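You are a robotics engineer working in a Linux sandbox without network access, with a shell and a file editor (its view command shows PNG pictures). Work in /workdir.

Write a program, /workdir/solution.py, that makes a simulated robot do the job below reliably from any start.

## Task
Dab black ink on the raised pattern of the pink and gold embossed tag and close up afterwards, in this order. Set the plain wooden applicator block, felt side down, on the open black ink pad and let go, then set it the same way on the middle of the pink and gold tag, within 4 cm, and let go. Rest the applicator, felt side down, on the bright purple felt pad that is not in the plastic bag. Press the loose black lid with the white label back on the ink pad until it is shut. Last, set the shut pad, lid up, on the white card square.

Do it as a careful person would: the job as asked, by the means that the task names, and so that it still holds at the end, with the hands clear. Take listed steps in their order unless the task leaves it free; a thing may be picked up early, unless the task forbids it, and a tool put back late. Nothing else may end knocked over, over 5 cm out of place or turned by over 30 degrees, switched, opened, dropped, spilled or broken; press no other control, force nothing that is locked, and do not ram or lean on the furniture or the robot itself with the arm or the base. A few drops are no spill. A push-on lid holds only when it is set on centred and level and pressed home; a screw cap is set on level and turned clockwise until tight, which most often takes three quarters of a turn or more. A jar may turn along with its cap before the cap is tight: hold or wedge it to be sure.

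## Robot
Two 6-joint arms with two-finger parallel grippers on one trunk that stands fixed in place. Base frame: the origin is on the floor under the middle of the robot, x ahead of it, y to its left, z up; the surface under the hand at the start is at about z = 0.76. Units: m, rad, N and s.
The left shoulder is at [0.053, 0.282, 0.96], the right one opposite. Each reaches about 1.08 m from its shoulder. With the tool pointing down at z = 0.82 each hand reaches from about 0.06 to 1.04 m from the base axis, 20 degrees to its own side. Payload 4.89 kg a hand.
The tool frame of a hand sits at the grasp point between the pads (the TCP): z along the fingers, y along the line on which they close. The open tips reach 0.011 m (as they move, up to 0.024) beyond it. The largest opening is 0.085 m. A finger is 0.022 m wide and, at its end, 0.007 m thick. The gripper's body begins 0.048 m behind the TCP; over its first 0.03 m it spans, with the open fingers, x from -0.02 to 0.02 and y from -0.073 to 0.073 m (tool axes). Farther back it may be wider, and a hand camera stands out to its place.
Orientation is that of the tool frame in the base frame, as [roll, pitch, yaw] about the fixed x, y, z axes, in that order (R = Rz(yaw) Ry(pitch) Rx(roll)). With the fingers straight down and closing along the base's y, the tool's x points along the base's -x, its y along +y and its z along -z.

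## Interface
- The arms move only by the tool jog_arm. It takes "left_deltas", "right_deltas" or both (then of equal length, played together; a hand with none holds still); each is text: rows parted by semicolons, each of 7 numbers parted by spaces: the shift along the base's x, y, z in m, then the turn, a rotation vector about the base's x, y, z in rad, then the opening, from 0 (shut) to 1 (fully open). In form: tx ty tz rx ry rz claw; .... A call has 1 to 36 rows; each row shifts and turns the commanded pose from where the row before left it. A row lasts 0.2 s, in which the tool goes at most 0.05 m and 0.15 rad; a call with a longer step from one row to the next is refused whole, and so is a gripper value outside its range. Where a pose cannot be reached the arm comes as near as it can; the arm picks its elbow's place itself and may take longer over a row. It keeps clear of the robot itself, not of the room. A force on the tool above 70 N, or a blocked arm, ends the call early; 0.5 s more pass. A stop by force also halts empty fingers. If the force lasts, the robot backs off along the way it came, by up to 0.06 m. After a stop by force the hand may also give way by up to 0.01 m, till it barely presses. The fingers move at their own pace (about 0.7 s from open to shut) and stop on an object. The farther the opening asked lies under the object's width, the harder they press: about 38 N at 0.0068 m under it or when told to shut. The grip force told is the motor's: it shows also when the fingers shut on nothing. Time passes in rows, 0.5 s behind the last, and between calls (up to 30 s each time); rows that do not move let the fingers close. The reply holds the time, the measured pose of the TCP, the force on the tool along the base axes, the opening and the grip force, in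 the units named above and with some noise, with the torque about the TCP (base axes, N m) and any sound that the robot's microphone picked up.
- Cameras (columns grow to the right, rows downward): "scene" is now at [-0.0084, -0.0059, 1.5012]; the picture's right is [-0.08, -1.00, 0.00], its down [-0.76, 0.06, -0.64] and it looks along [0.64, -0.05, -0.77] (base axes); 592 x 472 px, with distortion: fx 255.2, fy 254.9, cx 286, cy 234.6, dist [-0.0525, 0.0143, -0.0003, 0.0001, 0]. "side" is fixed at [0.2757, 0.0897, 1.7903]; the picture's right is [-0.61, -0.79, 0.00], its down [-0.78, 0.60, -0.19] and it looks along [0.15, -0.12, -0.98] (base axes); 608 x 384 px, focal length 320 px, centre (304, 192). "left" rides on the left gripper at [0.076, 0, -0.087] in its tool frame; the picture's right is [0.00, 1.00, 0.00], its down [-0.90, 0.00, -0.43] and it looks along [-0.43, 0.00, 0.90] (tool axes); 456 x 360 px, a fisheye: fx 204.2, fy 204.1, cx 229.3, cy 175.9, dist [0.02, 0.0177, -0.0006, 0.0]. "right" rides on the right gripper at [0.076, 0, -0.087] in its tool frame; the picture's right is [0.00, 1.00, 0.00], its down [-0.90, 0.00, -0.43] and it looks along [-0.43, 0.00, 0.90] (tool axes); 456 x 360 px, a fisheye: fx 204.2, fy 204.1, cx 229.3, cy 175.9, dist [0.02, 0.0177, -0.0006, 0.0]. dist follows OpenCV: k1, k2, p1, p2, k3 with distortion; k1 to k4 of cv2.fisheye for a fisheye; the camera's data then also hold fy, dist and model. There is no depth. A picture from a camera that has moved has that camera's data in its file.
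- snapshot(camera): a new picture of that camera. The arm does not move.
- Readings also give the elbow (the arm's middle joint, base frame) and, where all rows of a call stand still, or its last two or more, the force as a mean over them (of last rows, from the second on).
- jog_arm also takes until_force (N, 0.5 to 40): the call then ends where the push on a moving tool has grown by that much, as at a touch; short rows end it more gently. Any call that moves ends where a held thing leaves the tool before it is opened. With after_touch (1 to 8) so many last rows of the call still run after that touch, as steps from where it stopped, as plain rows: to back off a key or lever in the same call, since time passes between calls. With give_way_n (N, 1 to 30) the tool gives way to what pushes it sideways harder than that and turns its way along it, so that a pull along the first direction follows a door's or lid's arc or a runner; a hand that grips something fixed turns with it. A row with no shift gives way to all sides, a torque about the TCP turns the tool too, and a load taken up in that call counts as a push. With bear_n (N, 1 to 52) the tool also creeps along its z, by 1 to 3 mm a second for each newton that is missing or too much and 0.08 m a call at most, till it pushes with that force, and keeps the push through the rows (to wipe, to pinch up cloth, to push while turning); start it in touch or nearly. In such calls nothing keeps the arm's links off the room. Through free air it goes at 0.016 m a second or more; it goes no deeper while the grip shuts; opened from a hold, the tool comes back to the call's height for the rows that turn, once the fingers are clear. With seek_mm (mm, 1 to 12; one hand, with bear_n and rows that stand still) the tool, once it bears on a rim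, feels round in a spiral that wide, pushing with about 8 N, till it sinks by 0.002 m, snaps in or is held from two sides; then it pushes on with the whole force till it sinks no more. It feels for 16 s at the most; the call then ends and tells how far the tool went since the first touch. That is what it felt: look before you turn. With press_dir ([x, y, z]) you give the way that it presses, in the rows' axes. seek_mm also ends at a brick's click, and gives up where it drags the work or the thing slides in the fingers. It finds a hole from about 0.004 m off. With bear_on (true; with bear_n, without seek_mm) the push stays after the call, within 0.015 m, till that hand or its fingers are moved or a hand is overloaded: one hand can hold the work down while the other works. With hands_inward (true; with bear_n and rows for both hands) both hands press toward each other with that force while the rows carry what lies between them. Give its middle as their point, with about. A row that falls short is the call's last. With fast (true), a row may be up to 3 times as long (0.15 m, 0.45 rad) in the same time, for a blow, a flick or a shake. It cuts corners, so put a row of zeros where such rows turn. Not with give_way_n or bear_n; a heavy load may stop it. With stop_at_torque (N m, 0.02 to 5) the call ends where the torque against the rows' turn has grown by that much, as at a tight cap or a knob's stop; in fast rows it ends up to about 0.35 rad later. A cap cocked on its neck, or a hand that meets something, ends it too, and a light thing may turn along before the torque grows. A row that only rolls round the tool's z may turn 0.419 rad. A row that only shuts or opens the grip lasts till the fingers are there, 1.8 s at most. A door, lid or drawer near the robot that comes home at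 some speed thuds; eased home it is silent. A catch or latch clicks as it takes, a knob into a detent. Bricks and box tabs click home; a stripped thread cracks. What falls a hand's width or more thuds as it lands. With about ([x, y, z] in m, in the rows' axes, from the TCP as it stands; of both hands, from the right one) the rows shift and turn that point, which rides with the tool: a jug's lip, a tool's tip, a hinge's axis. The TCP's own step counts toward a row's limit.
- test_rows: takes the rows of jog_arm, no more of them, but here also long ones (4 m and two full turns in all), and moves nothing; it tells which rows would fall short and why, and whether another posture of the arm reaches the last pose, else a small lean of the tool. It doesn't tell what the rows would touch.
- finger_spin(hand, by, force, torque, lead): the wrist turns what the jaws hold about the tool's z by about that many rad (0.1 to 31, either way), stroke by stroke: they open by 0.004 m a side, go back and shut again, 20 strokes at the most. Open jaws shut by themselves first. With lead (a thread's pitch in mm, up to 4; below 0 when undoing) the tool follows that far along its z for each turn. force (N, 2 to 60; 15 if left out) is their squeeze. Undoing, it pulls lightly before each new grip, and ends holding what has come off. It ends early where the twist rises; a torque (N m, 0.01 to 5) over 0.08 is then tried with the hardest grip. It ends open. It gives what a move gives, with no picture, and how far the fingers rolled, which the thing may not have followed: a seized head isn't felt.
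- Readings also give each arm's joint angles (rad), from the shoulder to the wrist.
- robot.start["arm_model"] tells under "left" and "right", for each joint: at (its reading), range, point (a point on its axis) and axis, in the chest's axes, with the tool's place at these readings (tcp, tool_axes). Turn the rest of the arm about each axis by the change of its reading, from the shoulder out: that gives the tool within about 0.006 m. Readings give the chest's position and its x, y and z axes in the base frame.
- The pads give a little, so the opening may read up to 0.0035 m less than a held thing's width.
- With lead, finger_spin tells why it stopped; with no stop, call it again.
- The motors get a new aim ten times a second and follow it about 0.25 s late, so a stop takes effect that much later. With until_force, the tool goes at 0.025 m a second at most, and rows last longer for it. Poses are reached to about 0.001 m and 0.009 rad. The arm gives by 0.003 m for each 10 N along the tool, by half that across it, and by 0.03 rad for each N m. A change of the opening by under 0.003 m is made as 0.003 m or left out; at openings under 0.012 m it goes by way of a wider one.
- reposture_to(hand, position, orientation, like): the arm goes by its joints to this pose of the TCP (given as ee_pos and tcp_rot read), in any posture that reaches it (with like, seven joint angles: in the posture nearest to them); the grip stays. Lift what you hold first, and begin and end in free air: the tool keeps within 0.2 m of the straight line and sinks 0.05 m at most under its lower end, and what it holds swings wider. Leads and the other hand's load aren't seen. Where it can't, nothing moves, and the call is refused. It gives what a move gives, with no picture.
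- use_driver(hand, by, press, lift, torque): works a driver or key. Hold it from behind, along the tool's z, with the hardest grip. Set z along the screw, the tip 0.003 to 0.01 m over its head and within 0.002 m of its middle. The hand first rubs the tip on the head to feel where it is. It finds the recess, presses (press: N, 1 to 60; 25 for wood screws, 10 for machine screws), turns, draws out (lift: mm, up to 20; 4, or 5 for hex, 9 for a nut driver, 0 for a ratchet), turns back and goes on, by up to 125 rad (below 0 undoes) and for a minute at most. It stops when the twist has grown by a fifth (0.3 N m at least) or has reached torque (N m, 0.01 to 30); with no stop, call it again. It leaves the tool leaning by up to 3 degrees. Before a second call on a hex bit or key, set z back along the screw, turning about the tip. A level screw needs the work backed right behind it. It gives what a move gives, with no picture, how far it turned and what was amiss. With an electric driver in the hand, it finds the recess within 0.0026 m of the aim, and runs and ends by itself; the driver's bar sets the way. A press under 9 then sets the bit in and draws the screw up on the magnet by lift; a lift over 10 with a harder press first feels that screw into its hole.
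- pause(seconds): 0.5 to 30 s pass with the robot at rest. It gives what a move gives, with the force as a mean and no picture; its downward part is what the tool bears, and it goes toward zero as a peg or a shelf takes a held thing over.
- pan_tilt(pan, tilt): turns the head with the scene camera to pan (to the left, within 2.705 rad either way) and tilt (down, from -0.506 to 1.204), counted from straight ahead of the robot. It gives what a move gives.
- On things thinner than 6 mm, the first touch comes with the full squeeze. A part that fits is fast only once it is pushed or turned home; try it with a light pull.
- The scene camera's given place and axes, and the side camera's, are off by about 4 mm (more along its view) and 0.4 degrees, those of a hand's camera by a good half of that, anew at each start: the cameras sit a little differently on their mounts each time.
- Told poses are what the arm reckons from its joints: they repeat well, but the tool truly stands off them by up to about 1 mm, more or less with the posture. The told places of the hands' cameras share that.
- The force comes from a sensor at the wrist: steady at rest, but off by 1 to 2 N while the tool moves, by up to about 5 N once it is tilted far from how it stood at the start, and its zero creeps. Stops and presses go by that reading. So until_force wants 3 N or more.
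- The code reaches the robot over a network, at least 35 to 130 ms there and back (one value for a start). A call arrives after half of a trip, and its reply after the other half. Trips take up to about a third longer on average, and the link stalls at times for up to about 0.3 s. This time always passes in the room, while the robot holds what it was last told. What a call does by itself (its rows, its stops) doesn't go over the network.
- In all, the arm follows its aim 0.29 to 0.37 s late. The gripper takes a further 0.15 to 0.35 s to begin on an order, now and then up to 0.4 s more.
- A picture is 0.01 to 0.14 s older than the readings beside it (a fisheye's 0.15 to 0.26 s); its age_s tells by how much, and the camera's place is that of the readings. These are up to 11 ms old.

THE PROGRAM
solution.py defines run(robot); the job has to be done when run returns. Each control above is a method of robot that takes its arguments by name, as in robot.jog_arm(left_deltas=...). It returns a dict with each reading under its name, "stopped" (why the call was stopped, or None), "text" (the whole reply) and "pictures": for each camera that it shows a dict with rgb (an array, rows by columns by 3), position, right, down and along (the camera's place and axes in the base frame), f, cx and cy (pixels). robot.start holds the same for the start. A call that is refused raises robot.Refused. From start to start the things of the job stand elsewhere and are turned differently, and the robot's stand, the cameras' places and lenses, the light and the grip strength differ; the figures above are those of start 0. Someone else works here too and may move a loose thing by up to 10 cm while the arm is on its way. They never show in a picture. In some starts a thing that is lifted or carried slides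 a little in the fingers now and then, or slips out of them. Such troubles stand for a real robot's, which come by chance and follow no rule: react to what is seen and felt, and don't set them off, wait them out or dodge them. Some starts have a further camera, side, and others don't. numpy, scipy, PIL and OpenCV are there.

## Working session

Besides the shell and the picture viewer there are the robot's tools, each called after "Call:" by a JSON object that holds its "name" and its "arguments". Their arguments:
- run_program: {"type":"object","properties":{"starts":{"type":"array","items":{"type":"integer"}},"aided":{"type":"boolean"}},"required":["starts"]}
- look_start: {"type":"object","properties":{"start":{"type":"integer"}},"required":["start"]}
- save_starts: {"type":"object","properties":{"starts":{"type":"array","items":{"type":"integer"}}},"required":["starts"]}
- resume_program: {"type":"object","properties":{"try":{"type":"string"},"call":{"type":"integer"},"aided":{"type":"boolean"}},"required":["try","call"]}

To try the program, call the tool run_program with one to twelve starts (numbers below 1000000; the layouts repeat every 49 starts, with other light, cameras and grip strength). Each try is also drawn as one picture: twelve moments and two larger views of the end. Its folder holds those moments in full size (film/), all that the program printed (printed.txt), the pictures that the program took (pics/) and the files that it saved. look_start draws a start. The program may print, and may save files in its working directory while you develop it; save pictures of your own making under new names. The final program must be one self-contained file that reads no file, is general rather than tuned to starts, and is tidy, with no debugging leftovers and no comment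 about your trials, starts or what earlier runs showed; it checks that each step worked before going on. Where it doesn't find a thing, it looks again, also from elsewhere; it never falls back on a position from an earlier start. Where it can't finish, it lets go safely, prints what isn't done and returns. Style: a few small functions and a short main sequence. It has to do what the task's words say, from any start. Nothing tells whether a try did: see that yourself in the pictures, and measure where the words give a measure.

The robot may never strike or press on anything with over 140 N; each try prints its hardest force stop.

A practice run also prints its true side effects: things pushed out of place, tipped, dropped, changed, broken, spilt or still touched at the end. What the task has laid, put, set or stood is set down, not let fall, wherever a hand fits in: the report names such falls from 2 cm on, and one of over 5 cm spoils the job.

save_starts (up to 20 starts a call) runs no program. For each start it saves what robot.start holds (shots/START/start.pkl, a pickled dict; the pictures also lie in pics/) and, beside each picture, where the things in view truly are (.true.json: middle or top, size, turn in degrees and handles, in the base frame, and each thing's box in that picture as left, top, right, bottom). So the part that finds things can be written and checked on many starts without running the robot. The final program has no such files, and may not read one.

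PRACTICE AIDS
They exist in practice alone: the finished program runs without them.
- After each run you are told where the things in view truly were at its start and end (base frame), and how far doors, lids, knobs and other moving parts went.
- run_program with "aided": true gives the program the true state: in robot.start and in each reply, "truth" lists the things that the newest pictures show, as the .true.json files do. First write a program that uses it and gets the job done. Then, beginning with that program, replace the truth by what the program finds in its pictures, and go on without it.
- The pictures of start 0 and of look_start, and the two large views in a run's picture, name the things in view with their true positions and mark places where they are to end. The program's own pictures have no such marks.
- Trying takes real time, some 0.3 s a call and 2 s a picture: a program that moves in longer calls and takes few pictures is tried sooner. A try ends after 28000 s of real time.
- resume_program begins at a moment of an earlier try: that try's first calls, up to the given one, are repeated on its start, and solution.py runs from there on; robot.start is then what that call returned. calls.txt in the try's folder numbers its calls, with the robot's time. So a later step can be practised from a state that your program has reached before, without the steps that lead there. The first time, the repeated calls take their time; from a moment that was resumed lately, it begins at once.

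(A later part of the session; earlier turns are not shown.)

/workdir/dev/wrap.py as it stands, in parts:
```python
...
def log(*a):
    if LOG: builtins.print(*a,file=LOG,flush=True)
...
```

Call:
{"name": "run_program", "arguments": {"starts": [128,71,75,88,90,61,80,69,87,66], "aided": true}}

```text
start 128: the program ran to its end; ended at 186 s after 88 calls; force stops 0; side effects: none; picture: runs/021_start128/film.png
truly, at the start (base frame, m): wooden ink applicator middle [0.986, 0.068, 0.773], turned -84.0 degrees; black ink pad middle [0.629, -0.256, 0.768], turned 119.0 degrees; inked embossed tag middle [0.498, 0.314, 0.761], turned 172.0 degrees; purple felt pad middle [0.916, 0.074, 0.761], its own corners [[0.891, 0.081, 0.761], [0.916, 0.053, 0.761], [0.936, 0.063, 0.761], [0.918, 0.097, 0.761]], 100% lying open; white mount board square middle [0.438, -0.184, 0.761], turned -24.0 degrees; fluted lid middle [0.671, 0.289, 0.78], turned -120.0 degrees; embossing powder jar middle [0.671, 0.289, 0.771], turned -120.0 degrees; lamp head middle [0.785, 0.348, 1.303], turned to -0.0 degrees (shut -30.0, open 30.0); foil tape roll middle [0.756, 0.347, 0.768], turned -90.0 degrees; green felt pad middle [0.794, 0.285, 0.77], its own corners [[0.772, 0.296, 0.766], [0.789, 0.263, 0.771], [0.813, 0.273, 0.774], [0.8, 0.307, 0.77]], 100% lying open; clean felt pad middle [0.795, 0.277, 0.763], its own corners [[0.785, 0.298, 0.762], [0.771, 0.276, 0.764], [0.805, 0.257, 0.765], [0.82, 0.278, 0.762]], 100% lying open; magenta felt pad middle [0.807, 0.309, 0.765], its own corners [[0.798, 0.323, 0.762], [0.785, 0.302, 0.762], [0.817, 0.294, 0.767], [0.829, 0.317, 0.768]], 100% lying open; press lever middle [0.868, -0.435, 0.997], turned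 to -0.0 degrees (shut 0.0, open 80.0); upper die middle [0.812, -0.435, 0.848], slid to -0.0 (shut 0.0, open 0.038); clear plastic bag middle [0.843, 0.311, 0.766]; violet felt pad middle [0.844, 0.291, 0.767], its own corners [[0.823, 0.306, 0.77], [0.82, 0.276, 0.767], [0.865, 0.275, 0.765], [0.868, 0.307, 0.768]], 100% lying open
truly, at the end (base frame, m): wooden ink applicator middle [0.916, 0.075, 0.776], turned -48.0 degrees; black ink pad middle [0.438, -0.183, 0.77], turned -113.0 degrees; inked embossed tag middle [0.498, 0.314, 0.761], turned 172.0 degrees; purple felt pad middle [0.916, 0.075, 0.761], its own corners [[0.892, 0.083, 0.761], [0.915, 0.053, 0.761], [0.935, 0.063, 0.761], [0.919, 0.098, 0.761]], 100% lying open; white mount board square middle [0.438, -0.184, 0.761], turned -24.0 degrees; ink pad lid middle [0.438, -0.183, 0.777], turned -114.0 degrees; fluted lid middle [0.671, 0.289, 0.78], turned -120.0 degrees
truly, parts that move: lamp head turns from -30 (shut) to 30 (open) degrees: -0 at the start, -0 to -0 on the way, -0 at the end; press lever turns from 0 (shut) to 80 (open) degrees: -0 at the start, -0 to -0 on the way, -0 at the end; upper die slides from 0 (shut) to 38 (open) mm: -0 at the start, -0 to -0 on the way, -0 at the end; heat tool switch slides from 0 (shut) to 10 (open) mm: 0 at the start, 0 to 0 on the way, 0 at the end

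start 71: the program ran to its end; ended at 267 s after 129 calls; force stops 0; side effects: none; picture: runs/021_start71/film.png
truly, at the start (base frame, m): wooden ink applicator middle [0.766, 0.245, 0.773], turned -103.0 degrees; black ink pad middle [0.696, -0.193, 0.768], turned -164.0 degrees; inked embossed tag middle [0.474, 0.215, 0.761], turned 155.0 degrees; purple felt pad middle [0.966, 0.124, 0.761], its own corners [[0.941, 0.131, 0.761], [0.966, 0.103, 0.761], [0.986, 0.113, 0.761], [0.968, 0.147, 0.761]], 100% lying open; white mount board square middle [0.502, -0.195, 0.761], turned 23.0 degrees; fluted lid middle [0.721, 0.339, 0.78], turned -120.0 degrees; embossing powder jar middle [0.721, 0.339, 0.771], turned -120.0 degrees; press lever middle [0.918, -0.385, 0.997], turned to -0.0 degrees (shut 0.0, open 80.0); upper die middle [0.862, -0.385, 0.848], slid to -0.0 (shut 0.0, open 0.038); ink pad lid middle [0.52, 0.0, 0.766], turned -90.0 degrees; embossing press middle [0.87, -0.385, 0.837], turned -90.0 degrees; lamp head middle [0.835, 0.397, 1.303], turned to -0.0 degrees (shut -30.0, open 30.0); smooth foil tag middle [0.88, -0.211, 0.761], turned -94.0 degrees; foil tape roll middle [0.806, 0.397, 0.768], turned -90.0 degrees; embossed silver tag middle [0.855, -0.099, 0.761], turned -82.0 degrees; stained craft sheet middle [0.798, 0.125, 0.76], its own corners [[0.652, 0.226, 0.76], [0.666, 0.006, 0.76], [0.945, 0.024, 0.76], [0.93, 0.244, 0.76]], 100% lying open
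truly, at the end (base frame, m): wooden ink applicator middle [0.966, 0.125, 0.776], turned -48.0 degrees; black ink pad middle [0.503, -0.194, 0.77], turned -157.0 degrees; inked embossed tag middle [0.475, 0.215, 0.761], turned 155.0 degrees; purple felt pad middle [0.966, 0.124, 0.762], its own corners [[0.942, 0.131, 0.761], [0.966, 0.103, 0.764], [0.986, 0.113, 0.761], [0.968, 0.147, 0.764]], 100% lying open; white mount board square middle [0.502, -0.195, 0.761], turned 23.0 degrees; ink pad lid middle [0.468, -0.205, 0.778], turned -163.0 degrees
truly, parts that move: press lever turns from 0 (shut) to 80 (open) degrees: -0 at the start, -0 to -0 on the way, -0 at the end; upper die slides from 0 (shut) to 38 (open) mm: -0 at the start, -0 to -0 on the way, -0 at the end; lamp head turns from -30 (shut) to 30 (open) degrees: -0 at the start, -0 to -0 on the way, -0 at the end; heat tool switch slides from 0 (shut) to 10 (open) mm: 0 at the start, 0 to 0 on the way, 0 at the end
shut ink pad onto card: the shut ink pad is not on the card
shut ink pad onto card: stopped in row 3 (right hand): the held thing left the tool; the commanded pose is now

start 75: the program ran to its end; ended at 199 s after 100 calls; force stops 0; side effects: none; picture: runs/021_start75/film.png
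truly, at the start (base frame, m): wooden ink applicator middle [1.023, -0.032, 0.773], turned -4.0 degrees; black ink pad middle [0.684, -0.214, 0.768], turned 99.0 degrees; inked embossed tag middle [0.507, 0.289, 0.761], turned -161.0 degrees; purple felt pad middle [0.916, 0.124, 0.761], its own corners [[0.891, 0.131, 0.761], [0.916, 0.103, 0.761], [0.936, 0.113, 0.761], [0.918, 0.147, 0.761]], 100% lying open; white mount board square middle [0.542, -0.234, 0.761], turned 8.0 degrees; upper die middle [0.812, -0.385, 0.848], slid to -0.0 (shut 0.0, open 0.038); fluted lid middle [0.671, 0.339, 0.78], turned -120.0 degrees; ink pad lid middle [0.47, 0.0, 0.766], turned -90.0 degrees; embossing powder jar middle [0.671, 0.339, 0.771], turned -120.0 degrees; press lever middle [0.868, -0.385, 0.997], turned to -0.0 degrees (shut 0.0, open 80.0); stained craft sheet middle [0.748, 0.125, 0.76], its own corners [[0.602, 0.226, 0.76], [0.616, 0.006, 0.76], [0.894, 0.024, 0.76], [0.88, 0.244, 0.76]], 100% lying open; embossing press middle [0.82, -0.385, 0.837], turned -90.0 degrees; smooth foil tag middle [0.83, -0.211, 0.761], turned -94.0 degrees; embossed silver tag middle [0.805, -0.099, 0.761], turned -82.0 degrees; green felt pad middle [0.794, 0.335, 0.77], its own corners [[0.772, 0.346, 0.766], [0.789, 0.313, 0.771], [0.813, 0.323, 0.774], [0.8, 0.357, 0.77]], 100% lying open; tan felt pad middle [0.79, 0.337, 0.767], its own corners [[0.772, 0.353, 0.763], [0.784, 0.316, 0.768], [0.807, 0.323, 0.771], [0.799, 0.359, 0.766]], 100% lying open
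truly, at the end (base frame, m): wooden ink applicator middle [0.918, 0.124, 0.776], turned 131.0 degrees; black ink pad middle [0.542, -0.233, 0.77], turned 8.0 degrees; inked embossed tag middle [0.507, 0.29, 0.761], turned -161.0 degrees; purple felt pad middle [0.917, 0.125, 0.762], its own corners [[0.892, 0.132, 0.761], [0.917, 0.103, 0.764], [0.937, 0.113, 0.761], [0.919, 0.147, 0.764]], 100% lying open; white mount board square middle [0.542, -0.234, 0.761], turned 8.0 degrees; ink pad lid middle [0.542, -0.233, 0.777], turned -172.0 degrees; fluted lid middle [0.671, 0.339, 0.78], turned -120.0 degrees; embossing powder jar middle [0.671, 0.339, 0.771], turned -120.0 degrees
truly, parts that move: upper die slides from 0 (shut) to 38 (open) mm: -0 at the start, -0 to -0 on the way, -0 at the end; press lever turns from 0 (shut) to 80 (open) degrees: -0 at the start, -0 to -0 on the way, -0 at the end; heat tool switch slides from 0 (shut) to 10 (open) mm: 0 at the start, 0 to 0 on the way, 0 at the end
lid onto ink pad: stopped in row 12 (left hand): the held thing left the tool; the commanded pose is now the m

start 88: the program ran to its end; ended at 185 s after 88 calls; force stops 0; side effects: none; picture: runs/021_start88/film.png
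truly, at the start (base frame, m): wooden ink applicator middle [1.028, 0.043, 0.773], turned 165.0 degrees; black ink pad middle [0.557, -0.308, 0.768], turned -20.0 degrees; inked embossed tag middle [0.531, 0.356, 0.761], turned 50.0 degrees; purple felt pad middle [0.916, 0.074, 0.761], its own corners [[0.891, 0.081, 0.761], [0.916, 0.053, 0.761], [0.936, 0.063, 0.761], [0.918, 0.097, 0.761]], 100% lying open; white mount board square middle [0.359, -0.258, 0.761], turned 156.0 degrees; press lever middle [0.868, -0.435, 0.997], turned to -0.0 degrees (shut 0.0, open 80.0); upper die middle [0.812, -0.435, 0.848], slid to -0.0 (shut 0.0, open 0.038); embossing press middle [0.82, -0.435, 0.837], turned -90.0 degrees; smooth foil tag middle [0.83, -0.261, 0.761], turned -94.0 degrees; embossed silver tag middle [0.805, -0.149, 0.761], turned -82.0 degrees; fluted lid middle [0.671, 0.289, 0.78], turned -120.0 degrees; heat tool switch middle [1.035, -0.255, 0.811], slid to 0.0 (shut 0.0, open 0.01); lamp head middle [0.785, 0.348, 1.303], turned to -0.0 degrees (shut -30.0, open 30.0); foil tape roll middle [0.756, 0.347, 0.768], turned -90.0 degrees; heat tool middle [1.035, -0.238, 0.784], turned -90.0 degrees; green felt pad middle [0.794, 0.285, 0.77], its own corners [[0.773, 0.295, 0.766], [0.789, 0.263, 0.771], [0.813, 0.273, 0.774], [0.801, 0.307, 0.77]], 100% lying open
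truly, at the end (base frame, m): wooden ink applicator middle [0.917, 0.075, 0.776], turned 133.0 degrees; black ink pad middle [0.359, -0.257, 0.77], turned 66.0 degrees; inked embossed tag middle [0.531, 0.356, 0.761], turned 50.0 degrees; purple felt pad middle [0.916, 0.074, 0.761], its own corners [[0.892, 0.082, 0.761], [0.916, 0.053, 0.761], [0.936, 0.062, 0.761], [0.919, 0.097, 0.763]], 100% lying open; white mount board square middle [0.359, -0.258, 0.761], turned 156.0 degrees; ink pad lid middle [0.359, -0.257, 0.777], turned -114.0 degrees; fluted lid middle [0.671, 0.289, 0.78], turned -120.0 degrees
truly, parts that move: press lever turns from 0 (shut) to 80 (open) degrees: -0 at the start, -0 to -0 on the way, -0 at the end; upper die slides from 0 (shut) to 38 (open) mm: -0 at the start, -0 to -0 on the way, -0 at the end; heat tool switch slides from 0 (shut) to 10 (open) mm: 0 at the start, 0 to 0 on the way, 0 at the end; lamp head turns from -30 (shut) to 30 (open) degrees: -0 at the start, -0 to -0 on the way, -0 at the end

start 90: the program ran to its end; ended at 394 s after 162 calls; force stops 0; side effects: none; picture: runs/021_start90/film.png
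truly, at the start (base frame, m): wooden ink applicator middle [0.84, 0.003, 0.773], turned 15.0 degrees; black ink pad middle [0.669, -0.106, 0.768], turned 111.0 degrees; inked embossed tag middle [0.406, 0.152, 0.761], turned -135.0 degrees; purple felt pad middle [0.916, 0.074, 0.761], its own corners [[0.891, 0.081, 0.761], [0.916, 0.053, 0.761], [0.936, 0.063, 0.761], [0.918, 0.097, 0.761]], 100% lying open; white mount board square middle [0.483, -0.272, 0.761], turned 39.0 degrees; press lever middle [0.868, -0.435, 0.997], turned to -0.0 degrees (shut 0.0, open 80.0); upper die middle [0.812, -0.435, 0.848], slid to -0.0 (shut 0.0, open 0.038); fluted lid middle [0.671, 0.289, 0.78], turned -120.0 degrees; embossing powder jar middle [0.671, 0.289, 0.771], turned -120.0 degrees; embossing press middle [0.82, -0.435, 0.837], turned -90.0 degrees; foil tape roll middle [0.756, 0.347, 0.768], turned -90.0 degrees; green felt pad middle [0.794, 0.285, 0.77], its own corners [[0.772, 0.296, 0.766], [0.789, 0.263, 0.771], [0.813, 0.273, 0.774], [0.8, 0.307, 0.77]], 100% lying open; tan felt pad middle [0.79, 0.287, 0.767], its own corners [[0.772, 0.303, 0.763], [0.784, 0.266, 0.768], [0.807, 0.273, 0.771], [0.799, 0.309, 0.766]], 100% lying open; clean felt pad middle [0.802, 0.279, 0.767], its own corners [[0.792, 0.293, 0.764], [0.789, 0.264, 0.766], [0.812, 0.265, 0.769], [0.817, 0.294, 0.769]], 100% lying open; clean felt pad middle [0.795, 0.277, 0.763], its own corners [[0.785, 0.298, 0.762], [0.771, 0.276, 0.764], [0.805, 0.257, 0.765], [0.82, 0.278, 0.762]], 100% lying open; magenta felt pad middle [0.807, 0.309, 0.765], its own corners [[0.798, 0.323, 0.762], [0.785, 0.302, 0.762], [0.817, 0.294, 0.767], [0.829, 0.317, 0.768]], 100% lying open
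truly, at the end (base frame, m): wooden ink applicator middle [0.917, 0.076, 0.776], turned 132.0 degrees; black ink pad middle [0.458, -0.049, 0.768], turned 86.0 degrees; inked embossed tag middle [0.406, 0.152, 0.761], turned -135.0 degrees; purple felt pad middle [0.916, 0.074, 0.762], its own corners [[0.892, 0.081, 0.761], [0.915, 0.052, 0.761], [0.935, 0.062, 0.761], [0.919, 0.097, 0.763]], 100% lying open; white mount board square middle [0.483, -0.272, 0.761], turned 39.0 degrees; fluted lid middle [0.671, 0.289, 0.78], turned -120.0 degrees
truly, parts that move: press lever turns from 0 (shut) to 80 (open) degrees: -0 at the start, -0 to -0 on the way, -0 at the end; upper die slides from 0 (shut) to 38 (open) mm: -0 at the start, -0 to -0 on the way, -0 at the end; heat tool switch slides from 0 (shut) to 10 (open) mm: 0 at the start, 0 to 0 on the way, 0 at the end
applicator onto purple felt: stopped in row 8 (left hand): the held thing left the tool; the commanded pose is
applicator onto purple felt: stopped in row 13 (left hand): the held thing left the tool; the commanded pose i
lid onto ink pad: the left hand fell short
lid onto ink pad: the left hand fell short
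lid onto ink pad: the ink pad has moved
lid onto ink pad: the grip missed the lid
lid onto ink pad: the grip missed the lid
lid onto ink pad: the grip missed the lid
Not done: lid onto ink pad.
Not done: shut ink pad onto card.

start 61: the program ran to its end; ended at 212 s after 96 calls; force stops 0; side effects: none; picture: runs/021_start61/film.png
truly, at the start (base frame, m): wooden ink applicator middle [0.712, 0.058, 0.773], turned 109.0 degrees; black ink pad middle [0.576, -0.125, 0.768], turned -9.0 degrees; inked embossed tag middle [0.406, 0.248, 0.761], turned -135.0 degrees; purple felt pad middle [0.866, 0.124, 0.761], its own corners [[0.841, 0.131, 0.761], [0.866, 0.103, 0.761], [0.886, 0.113, 0.761], [0.868, 0.147, 0.761]], 100% lying open; white mount board square middle [0.362, -0.278, 0.761], turned 68.0 degrees; fluted lid middle [0.621, 0.339, 0.78], turned -120.0 degrees; embossing powder jar middle [0.621, 0.339, 0.771], turned -120.0 degrees; ink pad lid middle [0.42, 0.0, 0.766], turned -90.0 degrees; embossed silver tag middle [0.755, -0.099, 0.761], turned -82.0 degrees; foil tape roll middle [0.706, 0.397, 0.768], turned -90.0 degrees; stained craft sheet middle [0.698, 0.125, 0.761], its own corners [[0.552, 0.226, 0.76], [0.566, 0.006, 0.76], [0.844, 0.024, 0.76], [0.83, 0.244, 0.76]], 100% lying open; green felt pad middle [0.744, 0.335, 0.77], its own corners [[0.723, 0.345, 0.766], [0.739, 0.313, 0.771], [0.764, 0.323, 0.774], [0.751, 0.357, 0.77]], 100% lying open; tan felt pad middle [0.74, 0.337, 0.767], its own corners [[0.722, 0.353, 0.763], [0.734, 0.316, 0.768], [0.757, 0.323, 0.771], [0.749, 0.359, 0.766]], 100% lying open; clean felt pad middle [0.745, 0.327, 0.763], its own corners [[0.735, 0.348, 0.762],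 [0.721, 0.326, 0.764], [0.755, 0.307, 0.765], [0.77, 0.328, 0.762]], 100% lying open; smooth foil tag middle [0.78, -0.211, 0.761], turned -94.0 degrees; upper die middle [0.762, -0.385, 0.848], slid to -0.0 (shut 0.0, open 0.038)
truly, at the end (base frame, m): wooden ink applicator middle [0.867, 0.124, 0.776], turned 132.0 degrees; black ink pad middle [0.363, -0.277, 0.77], turned 68.0 degrees; inked embossed tag middle [0.406, 0.248, 0.761], turned -135.0 degrees; purple felt pad middle [0.866, 0.123, 0.761], its own corners [[0.842, 0.133, 0.761], [0.863, 0.102, 0.761], [0.884, 0.11, 0.761], [0.869, 0.146, 0.762]], 100% lying open; white mount board square middle [0.362, -0.278, 0.761], turned 68.0 degrees; ink pad lid middle [0.363, -0.277, 0.777], turned -112.0 degrees; fluted lid middle [0.621, 0.339, 0.78], turned -120.0 degrees; embossing powder jar middle [0.621, 0.339, 0.771], turned -120.0 degrees; foil tape roll middle [0.706, 0.397, 0.768], turned -90.0 degrees
truly, parts that move: upper die slides from 0 (shut) to 38 (open) mm: -0 at the start, -0 to -0 on the way, -0 at the end; press lever turns from 0 (shut) to 80 (open) degrees: -0 at the start, -0 to -0 on the way, -0 at the end

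start 80: the program ran to its end; ended at 228 s after 108 calls; force stops 0; side effects: none; picture: runs/021_start80/film.png
truly, at the start (base frame, m): wooden ink applicator middle [0.77, 0.178, 0.773], turned -35.0 degrees; black ink pad middle [0.641, 0.012, 0.768], turned 15.0 degrees; inked embossed tag middle [0.378, 0.231, 0.761], turned -19.0 degrees; purple felt pad middle [0.916, 0.174, 0.761], its own corners [[0.891, 0.181, 0.761], [0.916, 0.153, 0.761], [0.936, 0.163, 0.761], [0.918, 0.197, 0.761]], 100% lying open; white mount board square middle [0.532, -0.25, 0.761], turned -133.0 degrees; fluted lid middle [0.671, 0.389, 0.78], turned -120.0 degrees; embossing powder jar middle [0.671, 0.389, 0.771], turned -120.0 degrees; upper die middle [0.812, -0.335, 0.848], slid to -0.0 (shut 0.0, open 0.038); press lever middle [0.868, -0.335, 0.997], turned to -0.0 degrees (shut 0.0, open 80.0); embossing press middle [0.82, -0.335, 0.837], turned -90.0 degrees; stained craft sheet middle [0.748, 0.175, 0.761], its own corners [[0.602, 0.276, 0.76], [0.616, 0.056, 0.76], [0.894, 0.074, 0.76], [0.88, 0.294, 0.76]], 100% lying open; foil tape roll middle [0.756, 0.447, 0.768], turned -90.0 degrees; ink pad lid middle [0.47, 0.05, 0.766], turned -90.0 degrees; green felt pad middle [0.794, 0.385, 0.77], its own corners [[0.773, 0.395, 0.766], [0.789, 0.363, 0.771], [0.814, 0.373, 0.774], [0.801, 0.407, 0.77]], 100% lying open; tan felt pad middle [0.79, 0.387, 0.767], its own corners [[0.772, 0.403, 0.763], [0.784, 0.366, 0.768], [0.807, 0.373, 0.771], [0.799, 0.409, 0.766]], 100% lying open; smooth foil tag middle [0.83, -0.161, 0.761], turned -94.0 degrees
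truly, at the end (base frame, m): wooden ink applicator middle [0.916, 0.173, 0.776], turned -48.0 degrees; black ink pad middle [0.532, -0.25, 0.77], turned 47.0 degrees; inked embossed tag middle [0.378, 0.231, 0.761], turned -18.0 degrees; purple felt pad middle [0.917, 0.176, 0.761], its own corners [[0.893, 0.185, 0.761], [0.915, 0.155, 0.761], [0.935, 0.163, 0.761], [0.921, 0.198, 0.761]], 100% lying open; white mount board square middle [0.532, -0.25, 0.761], turned -133.0 degrees; ink pad lid middle [0.532, -0.25, 0.777], turned -133.0 degrees; fluted lid middle [0.671, 0.389, 0.78], turned -120.0 degrees; embossing powder jar middle [0.671, 0.389, 0.771], turned -120.0 degrees
truly, parts that move: upper die slides from 0 (shut) to 38 (open) mm: -0 at the start, -0 to -0 on the way, -0 at the end; press lever turns from 0 (shut) to 80 (open) degrees: -0 at the start, -0 to -0 on the way, -0 at the end
shut ink pad onto card: stopped in row 11 (right hand): the held thing left the tool; the commanded pose is no

start 69: the program ran to its end; ended at 214 s after 97 calls; force stops 0; side effects: none; picture: runs/021_start69/film.png
truly, at the start (base frame, m): wooden ink applicator middle [0.87, 0.023, 0.773], turned -42.0 degrees; black ink pad middle [0.609, -0.23, 0.768], turned 37.0 degrees; inked embossed tag middle [0.524, 0.287, 0.761], turned -4.0 degrees; purple felt pad middle [0.916, 0.124, 0.761], its own corners [[0.891, 0.131, 0.761], [0.916, 0.103, 0.761], [0.936, 0.113, 0.761], [0.918, 0.147, 0.761]], 100% lying open; white mount board square middle [0.387, -0.319, 0.761], turned 49.0 degrees; fluted lid middle [0.671, 0.339, 0.78], turned -120.0 degrees; stained craft sheet middle [0.748, 0.125, 0.76], its own corners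 [[0.602, 0.226, 0.76], [0.616, 0.006, 0.76], [0.894, 0.024, 0.763], [0.88, 0.244, 0.76]], 100% lying open; embossing powder jar middle [0.671, 0.339, 0.771], turned -120.0 degrees; speckled grey felt pad middle [0.826, 0.245, 0.762], its own corners [[0.803, 0.261, 0.761], [0.804, 0.232, 0.762], [0.848, 0.23, 0.762], [0.848, 0.258, 0.761]], 100% lying open; green felt pad middle [0.794, 0.335, 0.77], its own corners [[0.772, 0.346, 0.766], [0.789, 0.313, 0.771], [0.813, 0.323, 0.774], [0.8, 0.357, 0.77]], 100% lying open; black felt pad middle [0.844, 0.208, 0.762], its own corners [[0.825, 0.224, 0.762], [0.825, 0.195, 0.762], [0.861, 0.192, 0.762], [0.867, 0.222, 0.762]], 100% lying open; clean felt pad middle [0.795, 0.327, 0.763], its own corners [[0.785, 0.348, 0.762], [0.771, 0.326, 0.764], [0.805, 0.307, 0.765], [0.82, 0.328, 0.762]], 100% lying open; ink pad lid middle [0.47, 0.0, 0.766], turned -90.0 degrees; foil tape roll middle [0.756, 0.397, 0.768], turned -90.0 degrees; bottle cap middle [0.911, 0.239, 0.814], turned -86.0 degrees; magenta felt pad middle [0.807, 0.359, 0.765], its own corners [[0.798, 0.373, 0.762], [0.785, 0.352, 0.762], [0.817, 0.344, 0.767], [0.829, 0.367, 0.768]], 100% lying open
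truly, at the end (base frame, m): wooden ink applicator middle [0.916, 0.123, 0.776], turned 129.0 degrees; black ink pad middle [0.388, -0.318, 0.77], turned 49.0 degrees; inked embossed tag middle [0.524, 0.288, 0.761], turned -4.0 degrees; purple felt pad middle [0.917, 0.125, 0.761], its own corners [[0.892, 0.133, 0.761], [0.915, 0.103, 0.761], [0.936, 0.112, 0.761], [0.92, 0.147, 0.761]], 100% lying open; white mount board square middle [0.387, -0.319, 0.761], turned 49.0 degrees; ink pad lid middle [0.388, -0.318, 0.777], turned -132.0 degrees; fluted lid middle [0.671, 0.339, 0.78], turned -120.0 degrees; embossing powder jar middle [0.671, 0.339, 0.771], turned -120.0 degrees
truly, parts that move: press lever turns from 0 (shut) to 80 (open) degrees: -0 at the start, -0 to -0 on the way, -0 at the end; upper die slides from 0 (shut) to 38 (open) mm: -0 at the start, -0 to -0 on the way, -0 at the end; heat tool switch slides from 0 (shut) to 10 (open) mm: 0 at the start, 0 to 0 on the way, 0 at the end

start 87: the program ran to its end; ended at 190 s after 94 calls; force stops 0; side effects: none; picture: runs/021_start87/film.png
truly, at the start (base frame, m): wooden ink applicator middle [0.933, 0.11, 0.773], turned 45.0 degrees; black ink pad middle [0.612, -0.078, 0.768], turned 120.0 degrees; inked embossed tag middle [0.338, 0.234, 0.761], turned -170.0 degrees; purple felt pad middle [0.866, 0.124, 0.761], its own corners [[0.841, 0.131, 0.761], [0.866, 0.103, 0.761], [0.886, 0.113, 0.761], [0.868, 0.147, 0.761]], 100% lying open; white mount board square middle [0.432, -0.298, 0.761], turned -106.0 degrees; press lever middle [0.818, -0.385, 0.997], turned to -0.0 degrees (shut 0.0, open 80.0); upper die middle [0.762, -0.385, 0.848], slid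 to -0.0 (shut 0.0, open 0.038); fluted lid middle [0.621, 0.339, 0.78], turned -120.0 degrees; lamp head middle [0.735, 0.398, 1.303], turned to -0.0 degrees (shut -30.0, open 30.0); green felt pad middle [0.744, 0.335, 0.77], its own corners [[0.723, 0.345, 0.766], [0.739, 0.313, 0.771], [0.764, 0.323, 0.774], [0.751, 0.357, 0.77]], 100% lying open; embossing powder jar middle [0.621, 0.339, 0.771], turned -120.0 degrees; tan felt pad middle [0.74, 0.337, 0.767], its own corners [[0.722, 0.353, 0.763], [0.734, 0.316, 0.768], [0.757, 0.323, 0.771], [0.749, 0.359, 0.766]], 100% lying open; clean felt pad middle [0.752, 0.329, 0.767], its own corners [[0.742, 0.343, 0.764], [0.739, 0.314, 0.766], [0.762, 0.314, 0.769], [0.767, 0.344, 0.769]], 100% lying open; embossing press middle [0.77, -0.385, 0.837], turned -90.0 degrees; clean felt pad middle [0.745, 0.327, 0.763], its own corners [[0.735, 0.348, 0.762], [0.721, 0.326, 0.764], [0.755, 0.307, 0.765], [0.77, 0.328, 0.762]], 100% lying open; foil tape roll middle [0.706, 0.397, 0.768], turned -90.0 degrees
truly, at the end (base frame, m): wooden ink applicator middle [0.865, 0.122, 0.776], turned -48.0 degrees; black ink pad middle [0.433, -0.297, 0.77], turned -16.0 degrees; inked embossed tag middle [0.338, 0.234, 0.761], turned -170.0 degrees; purple felt pad middle [0.866, 0.125, 0.761], its own corners [[0.842, 0.134, 0.761], [0.864, 0.104, 0.761], [0.884, 0.112, 0.761], [0.869, 0.148, 0.761]], 100% lying open; white mount board square middle [0.432, -0.298, 0.761], turned -106.0 degrees; ink pad lid middle [0.433, -0.297, 0.777], turned 164.0 degrees; fluted lid middle [0.621, 0.339, 0.78], turned -120.0 degrees; embossing powder jar middle [0.621, 0.339, 0.771], turned -120.0 degrees; foil tape roll middle [0.706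, 0.397, 0.768], turned -90.0 degrees
truly, parts that move: press lever turns from 0 (shut) to 80 (open) degrees: -0 at the start, -0 to -0 on the way, -0 at the end; upper die slides from 0 (shut) to 38 (open) mm: -0 at the start, -0 to -0 on the way, -0 at the end; lamp head turns from -30 (shut) to 30 (open) degrees: -0 at the start, -0 to -0 on the way, -0 at the end; heat tool switch slides from 0 (shut) to 10 (open) mm: 0 at the start, 0 to 0 on the way, 0 at the end
applicator onto ink pad: the left hand fell short

start 66: the program ran to its end; ended at 182 s after 89 calls; force stops 0; side effects: none; picture: runs/021_start66/film.png
truly, at the start (base frame, m): wooden ink applicator middle [0.976, -0.056, 0.773], turned -6.0 degrees; black ink pad middle [0.567, -0.177, 0.768], turned -60.0 degrees; inked embossed tag middle [0.368, 0.158, 0.761], turned -148.0 degrees; purple felt pad middle [0.866, 0.074, 0.761], its own corners [[0.841, 0.081, 0.761], [0.866, 0.053, 0.761], [0.886, 0.063, 0.761], [0.868, 0.097, 0.761]], 100% lying open; white mount board square middle [0.41, -0.215, 0.761], turned 38.0 degrees; fluted lid middle [0.621, 0.289, 0.78], turned -120.0 degrees; embossing powder jar middle [0.621, 0.289, 0.771], turned -120.0 degrees; press lever middle [0.818, -0.435, 0.997], turned to -0.0 degrees (shut 0.0, open 80.0); upper die middle [0.762, -0.435, 0.848], slid to -0.0 (shut 0.0, open 0.038); embossing press middle [0.77, -0.435, 0.837], turned -90.0 degrees; smooth foil tag middle [0.78, -0.261, 0.761], turned -94.0 degrees; foil tape roll middle [0.706, 0.347, 0.768], turned -90.0 degrees; green felt pad middle [0.744, 0.285, 0.77], its own corners [[0.723, 0.295, 0.766], [0.739, 0.263, 0.771], [0.763, 0.273, 0.774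], [0.751, 0.307, 0.77]], 100% lying open; tan felt pad middle [0.74, 0.287, 0.767], its own corners [[0.722, 0.303, 0.763], [0.734, 0.266, 0.768], [0.757, 0.273, 0.771], [0.749, 0.309, 0.766]], 100% lying open; clean felt pad middle [0.745, 0.277, 0.763], its own corners [[0.735, 0.298, 0.762], [0.721, 0.276, 0.764], [0.755, 0.257, 0.765], [0.77, 0.278, 0.762]], 100% lying open; stained craft sheet middle [0.698, 0.075, 0.76], its own corners [[0.552, 0.176, 0.76], [0.566, -0.044, 0.76], [0.844, -0.026, 0.76], [0.83, 0.194, 0.76]], 100% lying open
truly, at the end (base frame, m): wooden ink applicator middle [0.866, 0.074, 0.776], turned -48.0 degrees; black ink pad middle [0.41, -0.215, 0.77], turned 38.0 degrees; inked embossed tag middle [0.368, 0.158, 0.761], turned -148.0 degrees; purple felt pad middle [0.866, 0.075, 0.761], its own corners [[0.842, 0.083, 0.761], [0.865, 0.053, 0.761], [0.885, 0.063, 0.761], [0.869, 0.098, 0.761]], 100% lying open; white mount board square middle [0.41, -0.215, 0.761], turned 38.0 degrees; ink pad lid middle [0.41, -0.215, 0.777], turned 38.0 degrees; fluted lid middle [0.621, 0.289, 0.78], turned -120.0 degrees; embossing powder jar middle [0.621, 0.289, 0.771], turned -120.0 degrees; upper die middle [0.762, -0.435, 0.848], slid to -0.0 (shut 0.0, open 0.038)
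truly, parts that move: press lever turns from 0 (shut) to 80 (open) degrees: -0 at the start, -0 to -0 on the way, -0 at the end; upper die slides from 0 (shut) to 38 (open) mm: -0 at the start, -0 to -0 on the way, -0 at the end; heat tool switch slides from 0 (shut) to 10 (open) mm: 0 at the start, 0 to 0 on the way, 0 at the end
```

```bash
cd /workdir; f=runs/021_start71/log.txt; n=$(grep -n "PLAN lid" $f | tail -1 | cut -d: -f1); tail -n +$n $f | grep -v "snapshot\|candidates\|pan_tilt" | sed 's/stopped in row/STOP/; s/the force on the tool changed.*/force/; s/; the commanded.*//' | cut -c1-170 | head -75
```

```text
   PLAN lid ink pad right 0.066 [0.52  0.    0.78  1.571 0.   ] [ 0.696 -0.193  0.796  0.279  0.   ] 0.0 None 0.0s
68 r 4  t 170.7 [0.5199, 0.0001, 0.8112] [89.9 -0.2] [0.0, 0.1, 0.6] 0.0803
69 r 7 5 t 172.8 [0.5201, 0.0001, 0.7808] [89.9 -0.2] [-0.4, -0.1, 0.4] 0.0803
70 r 1  t 174.9 [0.5201, 0.0001, 0.7808] [89.9 -0.2] [-0.3, -0.1, 0.7] 0.066
71 r 13  t 178.2 [0.7201, -0.1861, 0.8154] [15.9 -0.4] [0.1, 0.0, 0.5] 0.066
   MOVED ink pad lid [0.52, 0.0, 0.766] -90.0 -> [0.72, -0.186, 0.799] -164.0 0 None
   confirm lid [0.72, -0.186, 0.795, -2.8623] true [0.72, -0.186, 0.792, -2.862] 0 0.0s
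   confirm ink pad [0.696, -0.193, 0.76, -2.8623] true [0.696, -0.193, 0.76, -2.862] 0 0.0s
73 r 2  t 179.4 [0.6958, -0.1925, 0.8159] [16.  -0.3] [0.5, 1.2, -0.5] 0.066
   MOVED ink pad lid [0.72, -0.186, 0.799] -164.0 -> [0.695, -0.193, 0.799] -164.0 0 None
74 r 17 3.5 t 182.8 [0.6964, -0.1926, 0.7929] [16.  -0.3] [0.5, -0.3, 0.5] 0.066 STOP 14 (right hand): force
   MOVED ink pad lid [0.695, -0.193, 0.799] -164.0 -> [0.696, -0.193, 0.776] -164.0 0 None
75 r 29 25 t 187.5 [0.6969, -0.1927, 0.7914] [16.  -0.2] [0.8, 0.3, 1.5] 0.066 heard: snap STOP 21 (right hand): force
76 r 1  t 189.0 [0.696, -0.1929, 0.7905] [16.  -0.2] [-0.1, 0.2, -0.1] 0.0801
77 r 2  t 190.1 [0.6954, -0.1927, 0.8306] [16.  -0.2] [-0.3, 0.6, 0.6] 0.0801
78 r 4  t 191.6 [0.7146, -0.1875, 0.8791] [16.  -0.3] [0.3, -0.2, 0.8] 0.0853
   recognise shut ink pad [0.696, -0.193, 0.76, -2.8623] true [0.696, -0.193, 0.76, -2.862] 0 0.0s
80 r 7  t 193.8 [0.5193, -0.1863, 0.8789] [26.8 -0.4] [0.2, 0.3, -0.2] 0.0848
   recognise card [0.502, -0.195, 0.76, 0.4014] true [0.502, -0.195, 0.76, 0.401] 0 0.0s
   PLAN shut ink pad card right 0.066 [ 0.696 -0.193  0.78   0.279  0.   ] [ 0.502 -0.195  0.782  0.401  0.   ] 3.14 None 0.0s
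82 r 7  t 195.9 [0.7151, -0.1873, 0.8797] [16.  -0.1] [0.2, -0.3, -0.3] 0.0848
   recognise shut ink pad [0.696, -0.193, 0.76, -2.8623] true [0.696, -0.193, 0.76, -2.862] 0 0.0s
   PLAN shut ink pad card right 0.066 [ 0.696 -0.193  0.78   0.279  0.   ] [ 0.502 -0.195  0.782  0.401  0.   ] 3.14 None 0.0s
84 r 4  t 197.7 [0.6962, -0.1928, 0.8103] [16.  -0.1] [0.5, 0.3, 0.3] 0.0801
85 r 7 5 t 199.8 [0.6964, -0.1929, 0.7801] [16.  -0.1] [0.3, 0.3, 0.4] 0.0801
86 r 1  t 201.8 [0.6965, -0.193, 0.7802] [16.  -0.1] [0.4, -0.5, 0.4] 0.066
87 r 9  t 204.3 [0.5258, -0.185, 0.8152] [22.9 -0.5] [-0.1, -0.2, -0.2] 0.066 heard: pop
   MOVED black ink pad [0.696, -0.193, 0.768] -164.0 -> [0.532, -0.185, 0.77] -158.0 0 None
   MOVED ink pad lid [0.696, -0.193, 0.775] -164.0 -> [0.525, -0.185, 0.806] -157.0 0 None
   confirm shut ink pad [0.532, -0.185, 0.795, -2.7576] true [0.532, -0.185, 0.762, -2.758] 0 0.0s
   confirm card [0.502, -0.195, 0.76, 0.4014] true [0.502, -0.195, 0.76, 0.401] 0 0.0s
89 r 2  t 205.5 [0.4952, -0.1953, 0.8148] [24.  -0.5] [1.0, -0.2, -0.1] 0.066
   MOVED ink pad lid [0.525, -0.185, 0.806] -157.0 -> [0.495, -0.195, 0.806] -156.0 0 None
90 r 24 3.5 t 208.8 [0.496, -0.1949, 0.7937] [24.  -0.1] [0.3, -0.3, 0.7] 0.066 STOP 14 (right hand): force
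   MOVED ink pad lid [0.495, -0.195, 0.806] -156.0 -> [0.496, -0.195, 0.785] -156.0 0 None
91 r 1  t 210.3 [0.4949, -0.195, 0.7937] [24.  -0.2] [-0.1, -0.5, 0.8] 0.0801
   MOVED ink pad lid [0.496, -0.195, 0.785] -156.0 -> [0.493, -0.194, 0.778] -156.0 11 None
92 r 2  t 211.4 [0.4942, -0.1952, 0.8332] [24.  -0.1] [0.1, 0.2, 0.4] 0.0801
93 r 4  t 212.9 [0.5206, -0.1868, 0.8795] [24.  -0.2] [0.3, 0.5, 0.4] 0.0848
   recognise shut ink pad [0.532, -0.185, 0.762, -2.7576] true [0.532, -0.185, 0.762, -2.758] 0 0.0s
95 r 3  t 214.2 [0.5501, -0.1768, 0.8795] [24.  -0.2] [0.3, 0.7, 0.7] 0.0848
   recognise shut ink pad [0.532, -0.185, 0.762, -2.7576] true [0.532, -0.185, 0.762, -2.758] 0 0.0s
PRINT shut ink pad onto card: the shut ink pad is not on the card
97 r 14  t 217.8 [0.3597, -0.5194, 0.9995] [-0.2 -0.3] [-0.3, -0.3, 0.5] 0.0848
   PLAN shut ink pad card right 0.066 [ 0.532 -0.185  0.782  0.384  0.   ] [ 0.502 -0.195  0.782  0.401  0.   ] 3.14 None 0.0s
100 r 14  t 222.4 [0.5507, -0.1767, 0.8797] [21.9 -0.4] [0.2, -0.4, 0.6] 0.0848
   recognise shut ink pad [0.532, -0.185, 0.762, -2.7576] true [0.532, -0.185, 0.762, -2.758] 0 0.0s
   PLAN shut ink pad card right 0.066 [ 0.532 -0.185  0.782  0.384  0.   ] [ 0.502 -0.195  0.782  0.401  0.   ] 3.14 None 0.0s
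102 r 4  t 224.4 [0.5328, -0.1847, 0.8125] [21.8 -0.4] [0.7, 0.9, 1.2] 0.0801
103 r 7 5 t 226.5 [0.5323, -0.1846, 0.7826] [21.8 -0.4] [0.5, 0.5, 0.8] 0.0801
104 r 1  t 228.7 [0.5323, -0.1847, 0.7829] [21.8 -0.4] [0.0, 0.4, 3.7] 0.0668
   MOVED ink pad lid [0.493, -0.195, 0.778] -156.0 -> [0.491, -0.199, 0.778] -162.0 10 None
105 r 3  t 230.3 [0.5253, -0.1846, 0.8152] [22.8 -0.2] [0.9, -0.3, 0.7] 0.0515 STOP 3 (right hand): the held thing left the tool
   MOVED black ink pad [0.53, -0.186, 0.77] -157.0 -> [0.525, -0.187, 0.77] -156.0 0 None
PRINT shut ink pad onto card: STOP 3 (right hand): the held thing left the tool
106 r 2  t 232.0 [0.5321, -0.1847, 0.8151] [22.3 -0.1] [0.4, 0.1, 0.1] 0.0
107 r 15 4 t 233.1 [0.5322, -0.1846, 0.815] [22.3 -0.2] [-0.1, 0.3, 1.6] 0.0 STOP 3 (right hand): force
108 r 1  t 235.0 [0.5322, -0.1846, 0.8149] [22.  -0.2] [0.5, -0.1, 0.1] 0.0801
   MOVED black ink pad [0.524, -0.188, 0.77] -157.0 -> [0.519, -0.179, 0.77] -158.0 0 None
   MOVED ink pad lid [0.49, -0.199, 0.781] -159.0 -> [0.485, -0.188, 0.778] -161.0 11 None
109 r 15  t 238.7 [0.36, -0.5202, 0.9996] [-0.  -0.1] [0.3, 0.6, -0.3] 0.0801
112 r 15  t 243.8 [0.5364, -0.1698, 0.8798] [27.9 -0.1] [0.7, -0.6, 0.4] 0.0848
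   recognise shut ink pad [0.519, -0.179, 0.762, -2.7576] true [0.519, -0.179, 0.762, -2.758] 0 0.0s
   PLAN shut ink pad card right 0.066 [ 0.519 -0.179  0.782  0.384  0.   ] [ 0.502 -0.195  0.782  0.401  0.   ] 3.14 None 0.0s
114 r 3  t 245.2 [0.5377, -0.1719, 0.8796] [22.  -0.1] [0.2, 0.0, 0.5] 0.0848
   recognise shut ink pad [0.519, -0.179, 0.762, -2.7576] true [0.519, -0.179, 0.762, -2.758] 0 0.0s
   PLAN shut ink pad card right 0.066 [ 0.519 -0.179  0.782  0.384  0.   ] [ 0.502 -0.195  0.782  0.401  0.   ] 3.14 None 0.0s
116 r 4  t 247.2 [0.5189, -0.1795, 0.8117] [22.  -0.1] [0.6, 0.1, 0.6] 0.0801
117 r 7 5 t 249.3 [0.5192, -0.1793, 0.7822] [22.  -0.1] [0.1, -0.3, 0.5] 0.0801
118 r 1  t 251.3 [0.5195, -0.1793, 0.7826] [21.9 -0.1] [0.1, -0.2, 3.0] 0.0681
119 r 3  t 252.6 [0.5249, -0.1856, 0.8155] [23.1  0.1] [0.8, 0.5, 0.2] 0.0681
   MOVED black ink pad [0.519, -0.18, 0.77] -158.0 -> [0.524, -0.186, 0.802] -156.0 1 None
   MOVED ink pad lid [0.484, -0.19, 0.778] -163.0 -> [0.49, -0.197, 0.811] -162.0 12 None
   confirm shut ink pad [0.524, -0.186, 0.795, -2.7227] true [0.524, -0.186, 0.794, -2.723] 1 0.0s
   confirm card [0.502, -0.195, 0.76, 0.4014] true [0.502, -0.195, 0.76, 0.401] 0 0.0s
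```

```bash
cd /workdir; cat > dev/lg.sh <<'E'
#!/bin/bash
# lg.sh run pattern before after
grep -v "snapshot\|candidates\|pan_tilt" /workdir/runs/$1/log.txt | sed 's/stopped in row/STOP/; s/the force on the tool changed.*/force/; s/; the commanded.*//; s/wooden ink //; s/None None/-/g; s/ 0\.0s$//' | cut -c1-${W:-165} | grep -B$3 -A$4 -m${M:-9} "$2"
E
chmod +x dev/lg.sh; W=260 dev/lg.sh 021_start90 "PRINT" 4 0 | head -52; W=260 dev/lg.sh 021_start87 PRINT 3 0
```

```text
52 l 6 5 t 126.7 [0.4044, 0.1549, 0.7938] [-46.2  10.2] [-0.1, 1.0, 0.4] 0.05
53 l 1  t 128.7 [0.4044, 0.1549, 0.794] [-46.2  10.2] [0.1, 1.1, 0.3] 0.036
54 l 24  t 130.8 [0.5308, 0.131, 0.828] [-46.7  10.1] [-0.9, 1.6, 0.1] 0.0 STOP 8 (left hand): the held thing left the tool
   MOVED applicator [0.407, 0.153, 0.774] 133.0 -> [0.492, 0.142, 0.774] 130.0 2 None
PRINT applicator onto purple felt: STOP 8 (left hand): the held thing left the tool
--
64 l 6 5 t 148.7 [0.4897, 0.1436, 0.7922] [-49.9  10.4] [-0.5, 1.7, -0.3] 0.0504
65 l 1  t 151.0 [0.4898, 0.1436, 0.7923] [-49.9  10.4] [-0.4, 1.6, 0.3] 0.036
66 l 20  t 154.2 [0.7476, 0.093, 0.8276] [-48.9  10.1] [-0.8, 1.7, -0.4] 0.0 STOP 13 (left hand): the held thing left the tool
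   MOVED applicator [0.492, 0.142, 0.774] 130.0 -> [0.697, 0.103, 0.773] 132.0 0 None
PRINT applicator onto purple felt: STOP 13 (left hand): the held thing left the tool
--
   MOVED ink pad lid [0.678, -0.13, 0.801] -69.0 -> [0.669, -0.108, 0.801] -69.0 0 None
107 l 17 3.5 t 266.6 [0.6687, -0.1075, 0.7891] [-69.    0.2] [-0.9, 1.1, 1.5] 0.0661 STOP 15 (left hand): force
   MOVED ink pad lid [0.669, -0.108, 0.801] -69.0 -> [0.669, -0.108, 0.776] -69.0 0 None
108 l 29 25 t 273.2 [0.6704, -0.1088, 0.7832] [-69.1   0.5] [-3.0, 1.3, 24.3] 0.0661 heard: snap
PRINT lid onto ink pad: the left hand fell short
109 l 10  t 275.9 [0.4686, -0.0486, 0.7843] [-90.2  -0.2] [0.0, 1.1, 1.6] 0.0661
   MOVED black ink pad [0.67, -0.108, 0.768] 111.0 -> [0.469, -0.048, 0.769] 89.0 1 None
   MOVED ink pad lid [0.67, -0.108, 0.774] -69.0 -> [0.469, -0.048, 0.775] -90.0 1 None
PRINT lid onto ink pad: the left hand fell short
--
   MOVED black ink pad [0.47, -0.05, 0.768] 90.0 -> [0.678, -0.13, 0.803] 111.0 0 None
   MOVED ink pad lid [0.47, -0.05, 0.775] -90.0 -> [0.678, -0.13, 0.809] -69.0 0 None
   confirm lid [0.678, -0.13, 0.795, -1.2043] true [0.678, -0.13, 0.803, -1.204] 0
   confirm ink pad None true [0.678, -0.13, 0.794, 1.937] 0
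PRINT lid onto ink pad: the ink pad has moved
--
139 r 7 5 t 337.1 [0.4689, -0.049, 0.7962] [90.  -0.1] [0.5, -0.4, 1.6] 0.0799
140 r 1  t 339.6 [0.4698, -0.0481, 0.8039] [90.   0.1] [-2.0, 0.4, 19.3] 0.0
   MOVED black ink pad [0.47, -0.05, 0.768] 90.0 -> [0.484, -0.049, 0.768] 88.0 0 None
   MOVED ink pad lid [0.47, -0.05, 0.775] -90.0 -> [0.484, -0.049, 0.774] -91.0 0 None
PRINT lid onto ink pad: the grip missed the lid
--
148 r 7 5 t 358.7 [0.464, -0.0488, 0.7961] [88.  -0.3] [0.1, 0.5, 0.7] 0.0796
149 r 1  t 361.6 [0.4644, -0.0477, 0.8038] [88.   0.1] [-1.9, -1.5, 17.9] 0.0
   MOVED black ink pad [0.465, -0.05, 0.768] 88.0 -> [0.474, -0.05, 0.768] 87.0 0 None
   MOVED ink pad lid [0.465, -0.05, 0.775] -92.0 -> [0.474, -0.05, 0.774] -92.0 0 None
PRINT lid onto ink pad: the grip missed the lid
--
157 r 7 5 t 380.9 [0.4631, -0.0479, 0.7968] [88.1 -0.1] [0.3, -0.5, 0.8] 0.0799
158 r 1  t 384.1 [0.4633, -0.047, 0.8037] [88.1  0.1] [-2.0, 0.1, 18.5] 0.0
   MOVED black ink pad [0.464, -0.049, 0.768] 87.0 -> [0.47, -0.049, 0.768] 87.0 0 None
   MOVED ink pad lid [0.464, -0.049, 0.775] -92.0 -> [0.47, -0.049, 0.774] -93.0 0 None
PRINT lid onto ink pad: the grip missed the lid
159 r 1  t 386.8 [0.4635, -0.0472, 0.8044] [88.1  0.1] [-0.4, -0.3, 0.9] 0.0799
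   MOVED black ink pad [0.47, -0.049, 0.768] 87.0 -> [0.458, -0.049, 0.768] 86.0 0 None
   MOVED ink pad lid [0.47, -0.049, 0.774] -93.0 -> [0.458, -0.049, 0.775] -93.0 0 None
160 r 24  t 392.3 [0.3587, -0.5184, 1.0001] [ 0.  -0.1] [0.7, 0.7, 0.8] 0.0799
PRINT Not done: lid onto ink pad.
   recognise applicator [0.933, 0.11, 0.76, 0.7854] true [0.933, 0.11, 0.76, 0.785] 0
   PLAN applicator ink pad left 0.036 [0.932 0.109 0.792 0.785 0.09 ] [ 0.611 -0.077  0.808 -1.047  0.09 ] 3.14 None 0.1s
13 l 12  t 37.0 [0.9302, 0.1095, 0.8795] [41.2  5.2] [-0.4, -0.1, -0.2] 0.0504 left hand out of reach, approached as far as the arm can: row 10 (row 10: joint 3 at its end (1 is at the shoulder); short by 0.00
PRINT applicator onto ink pad: the left hand fell short
```

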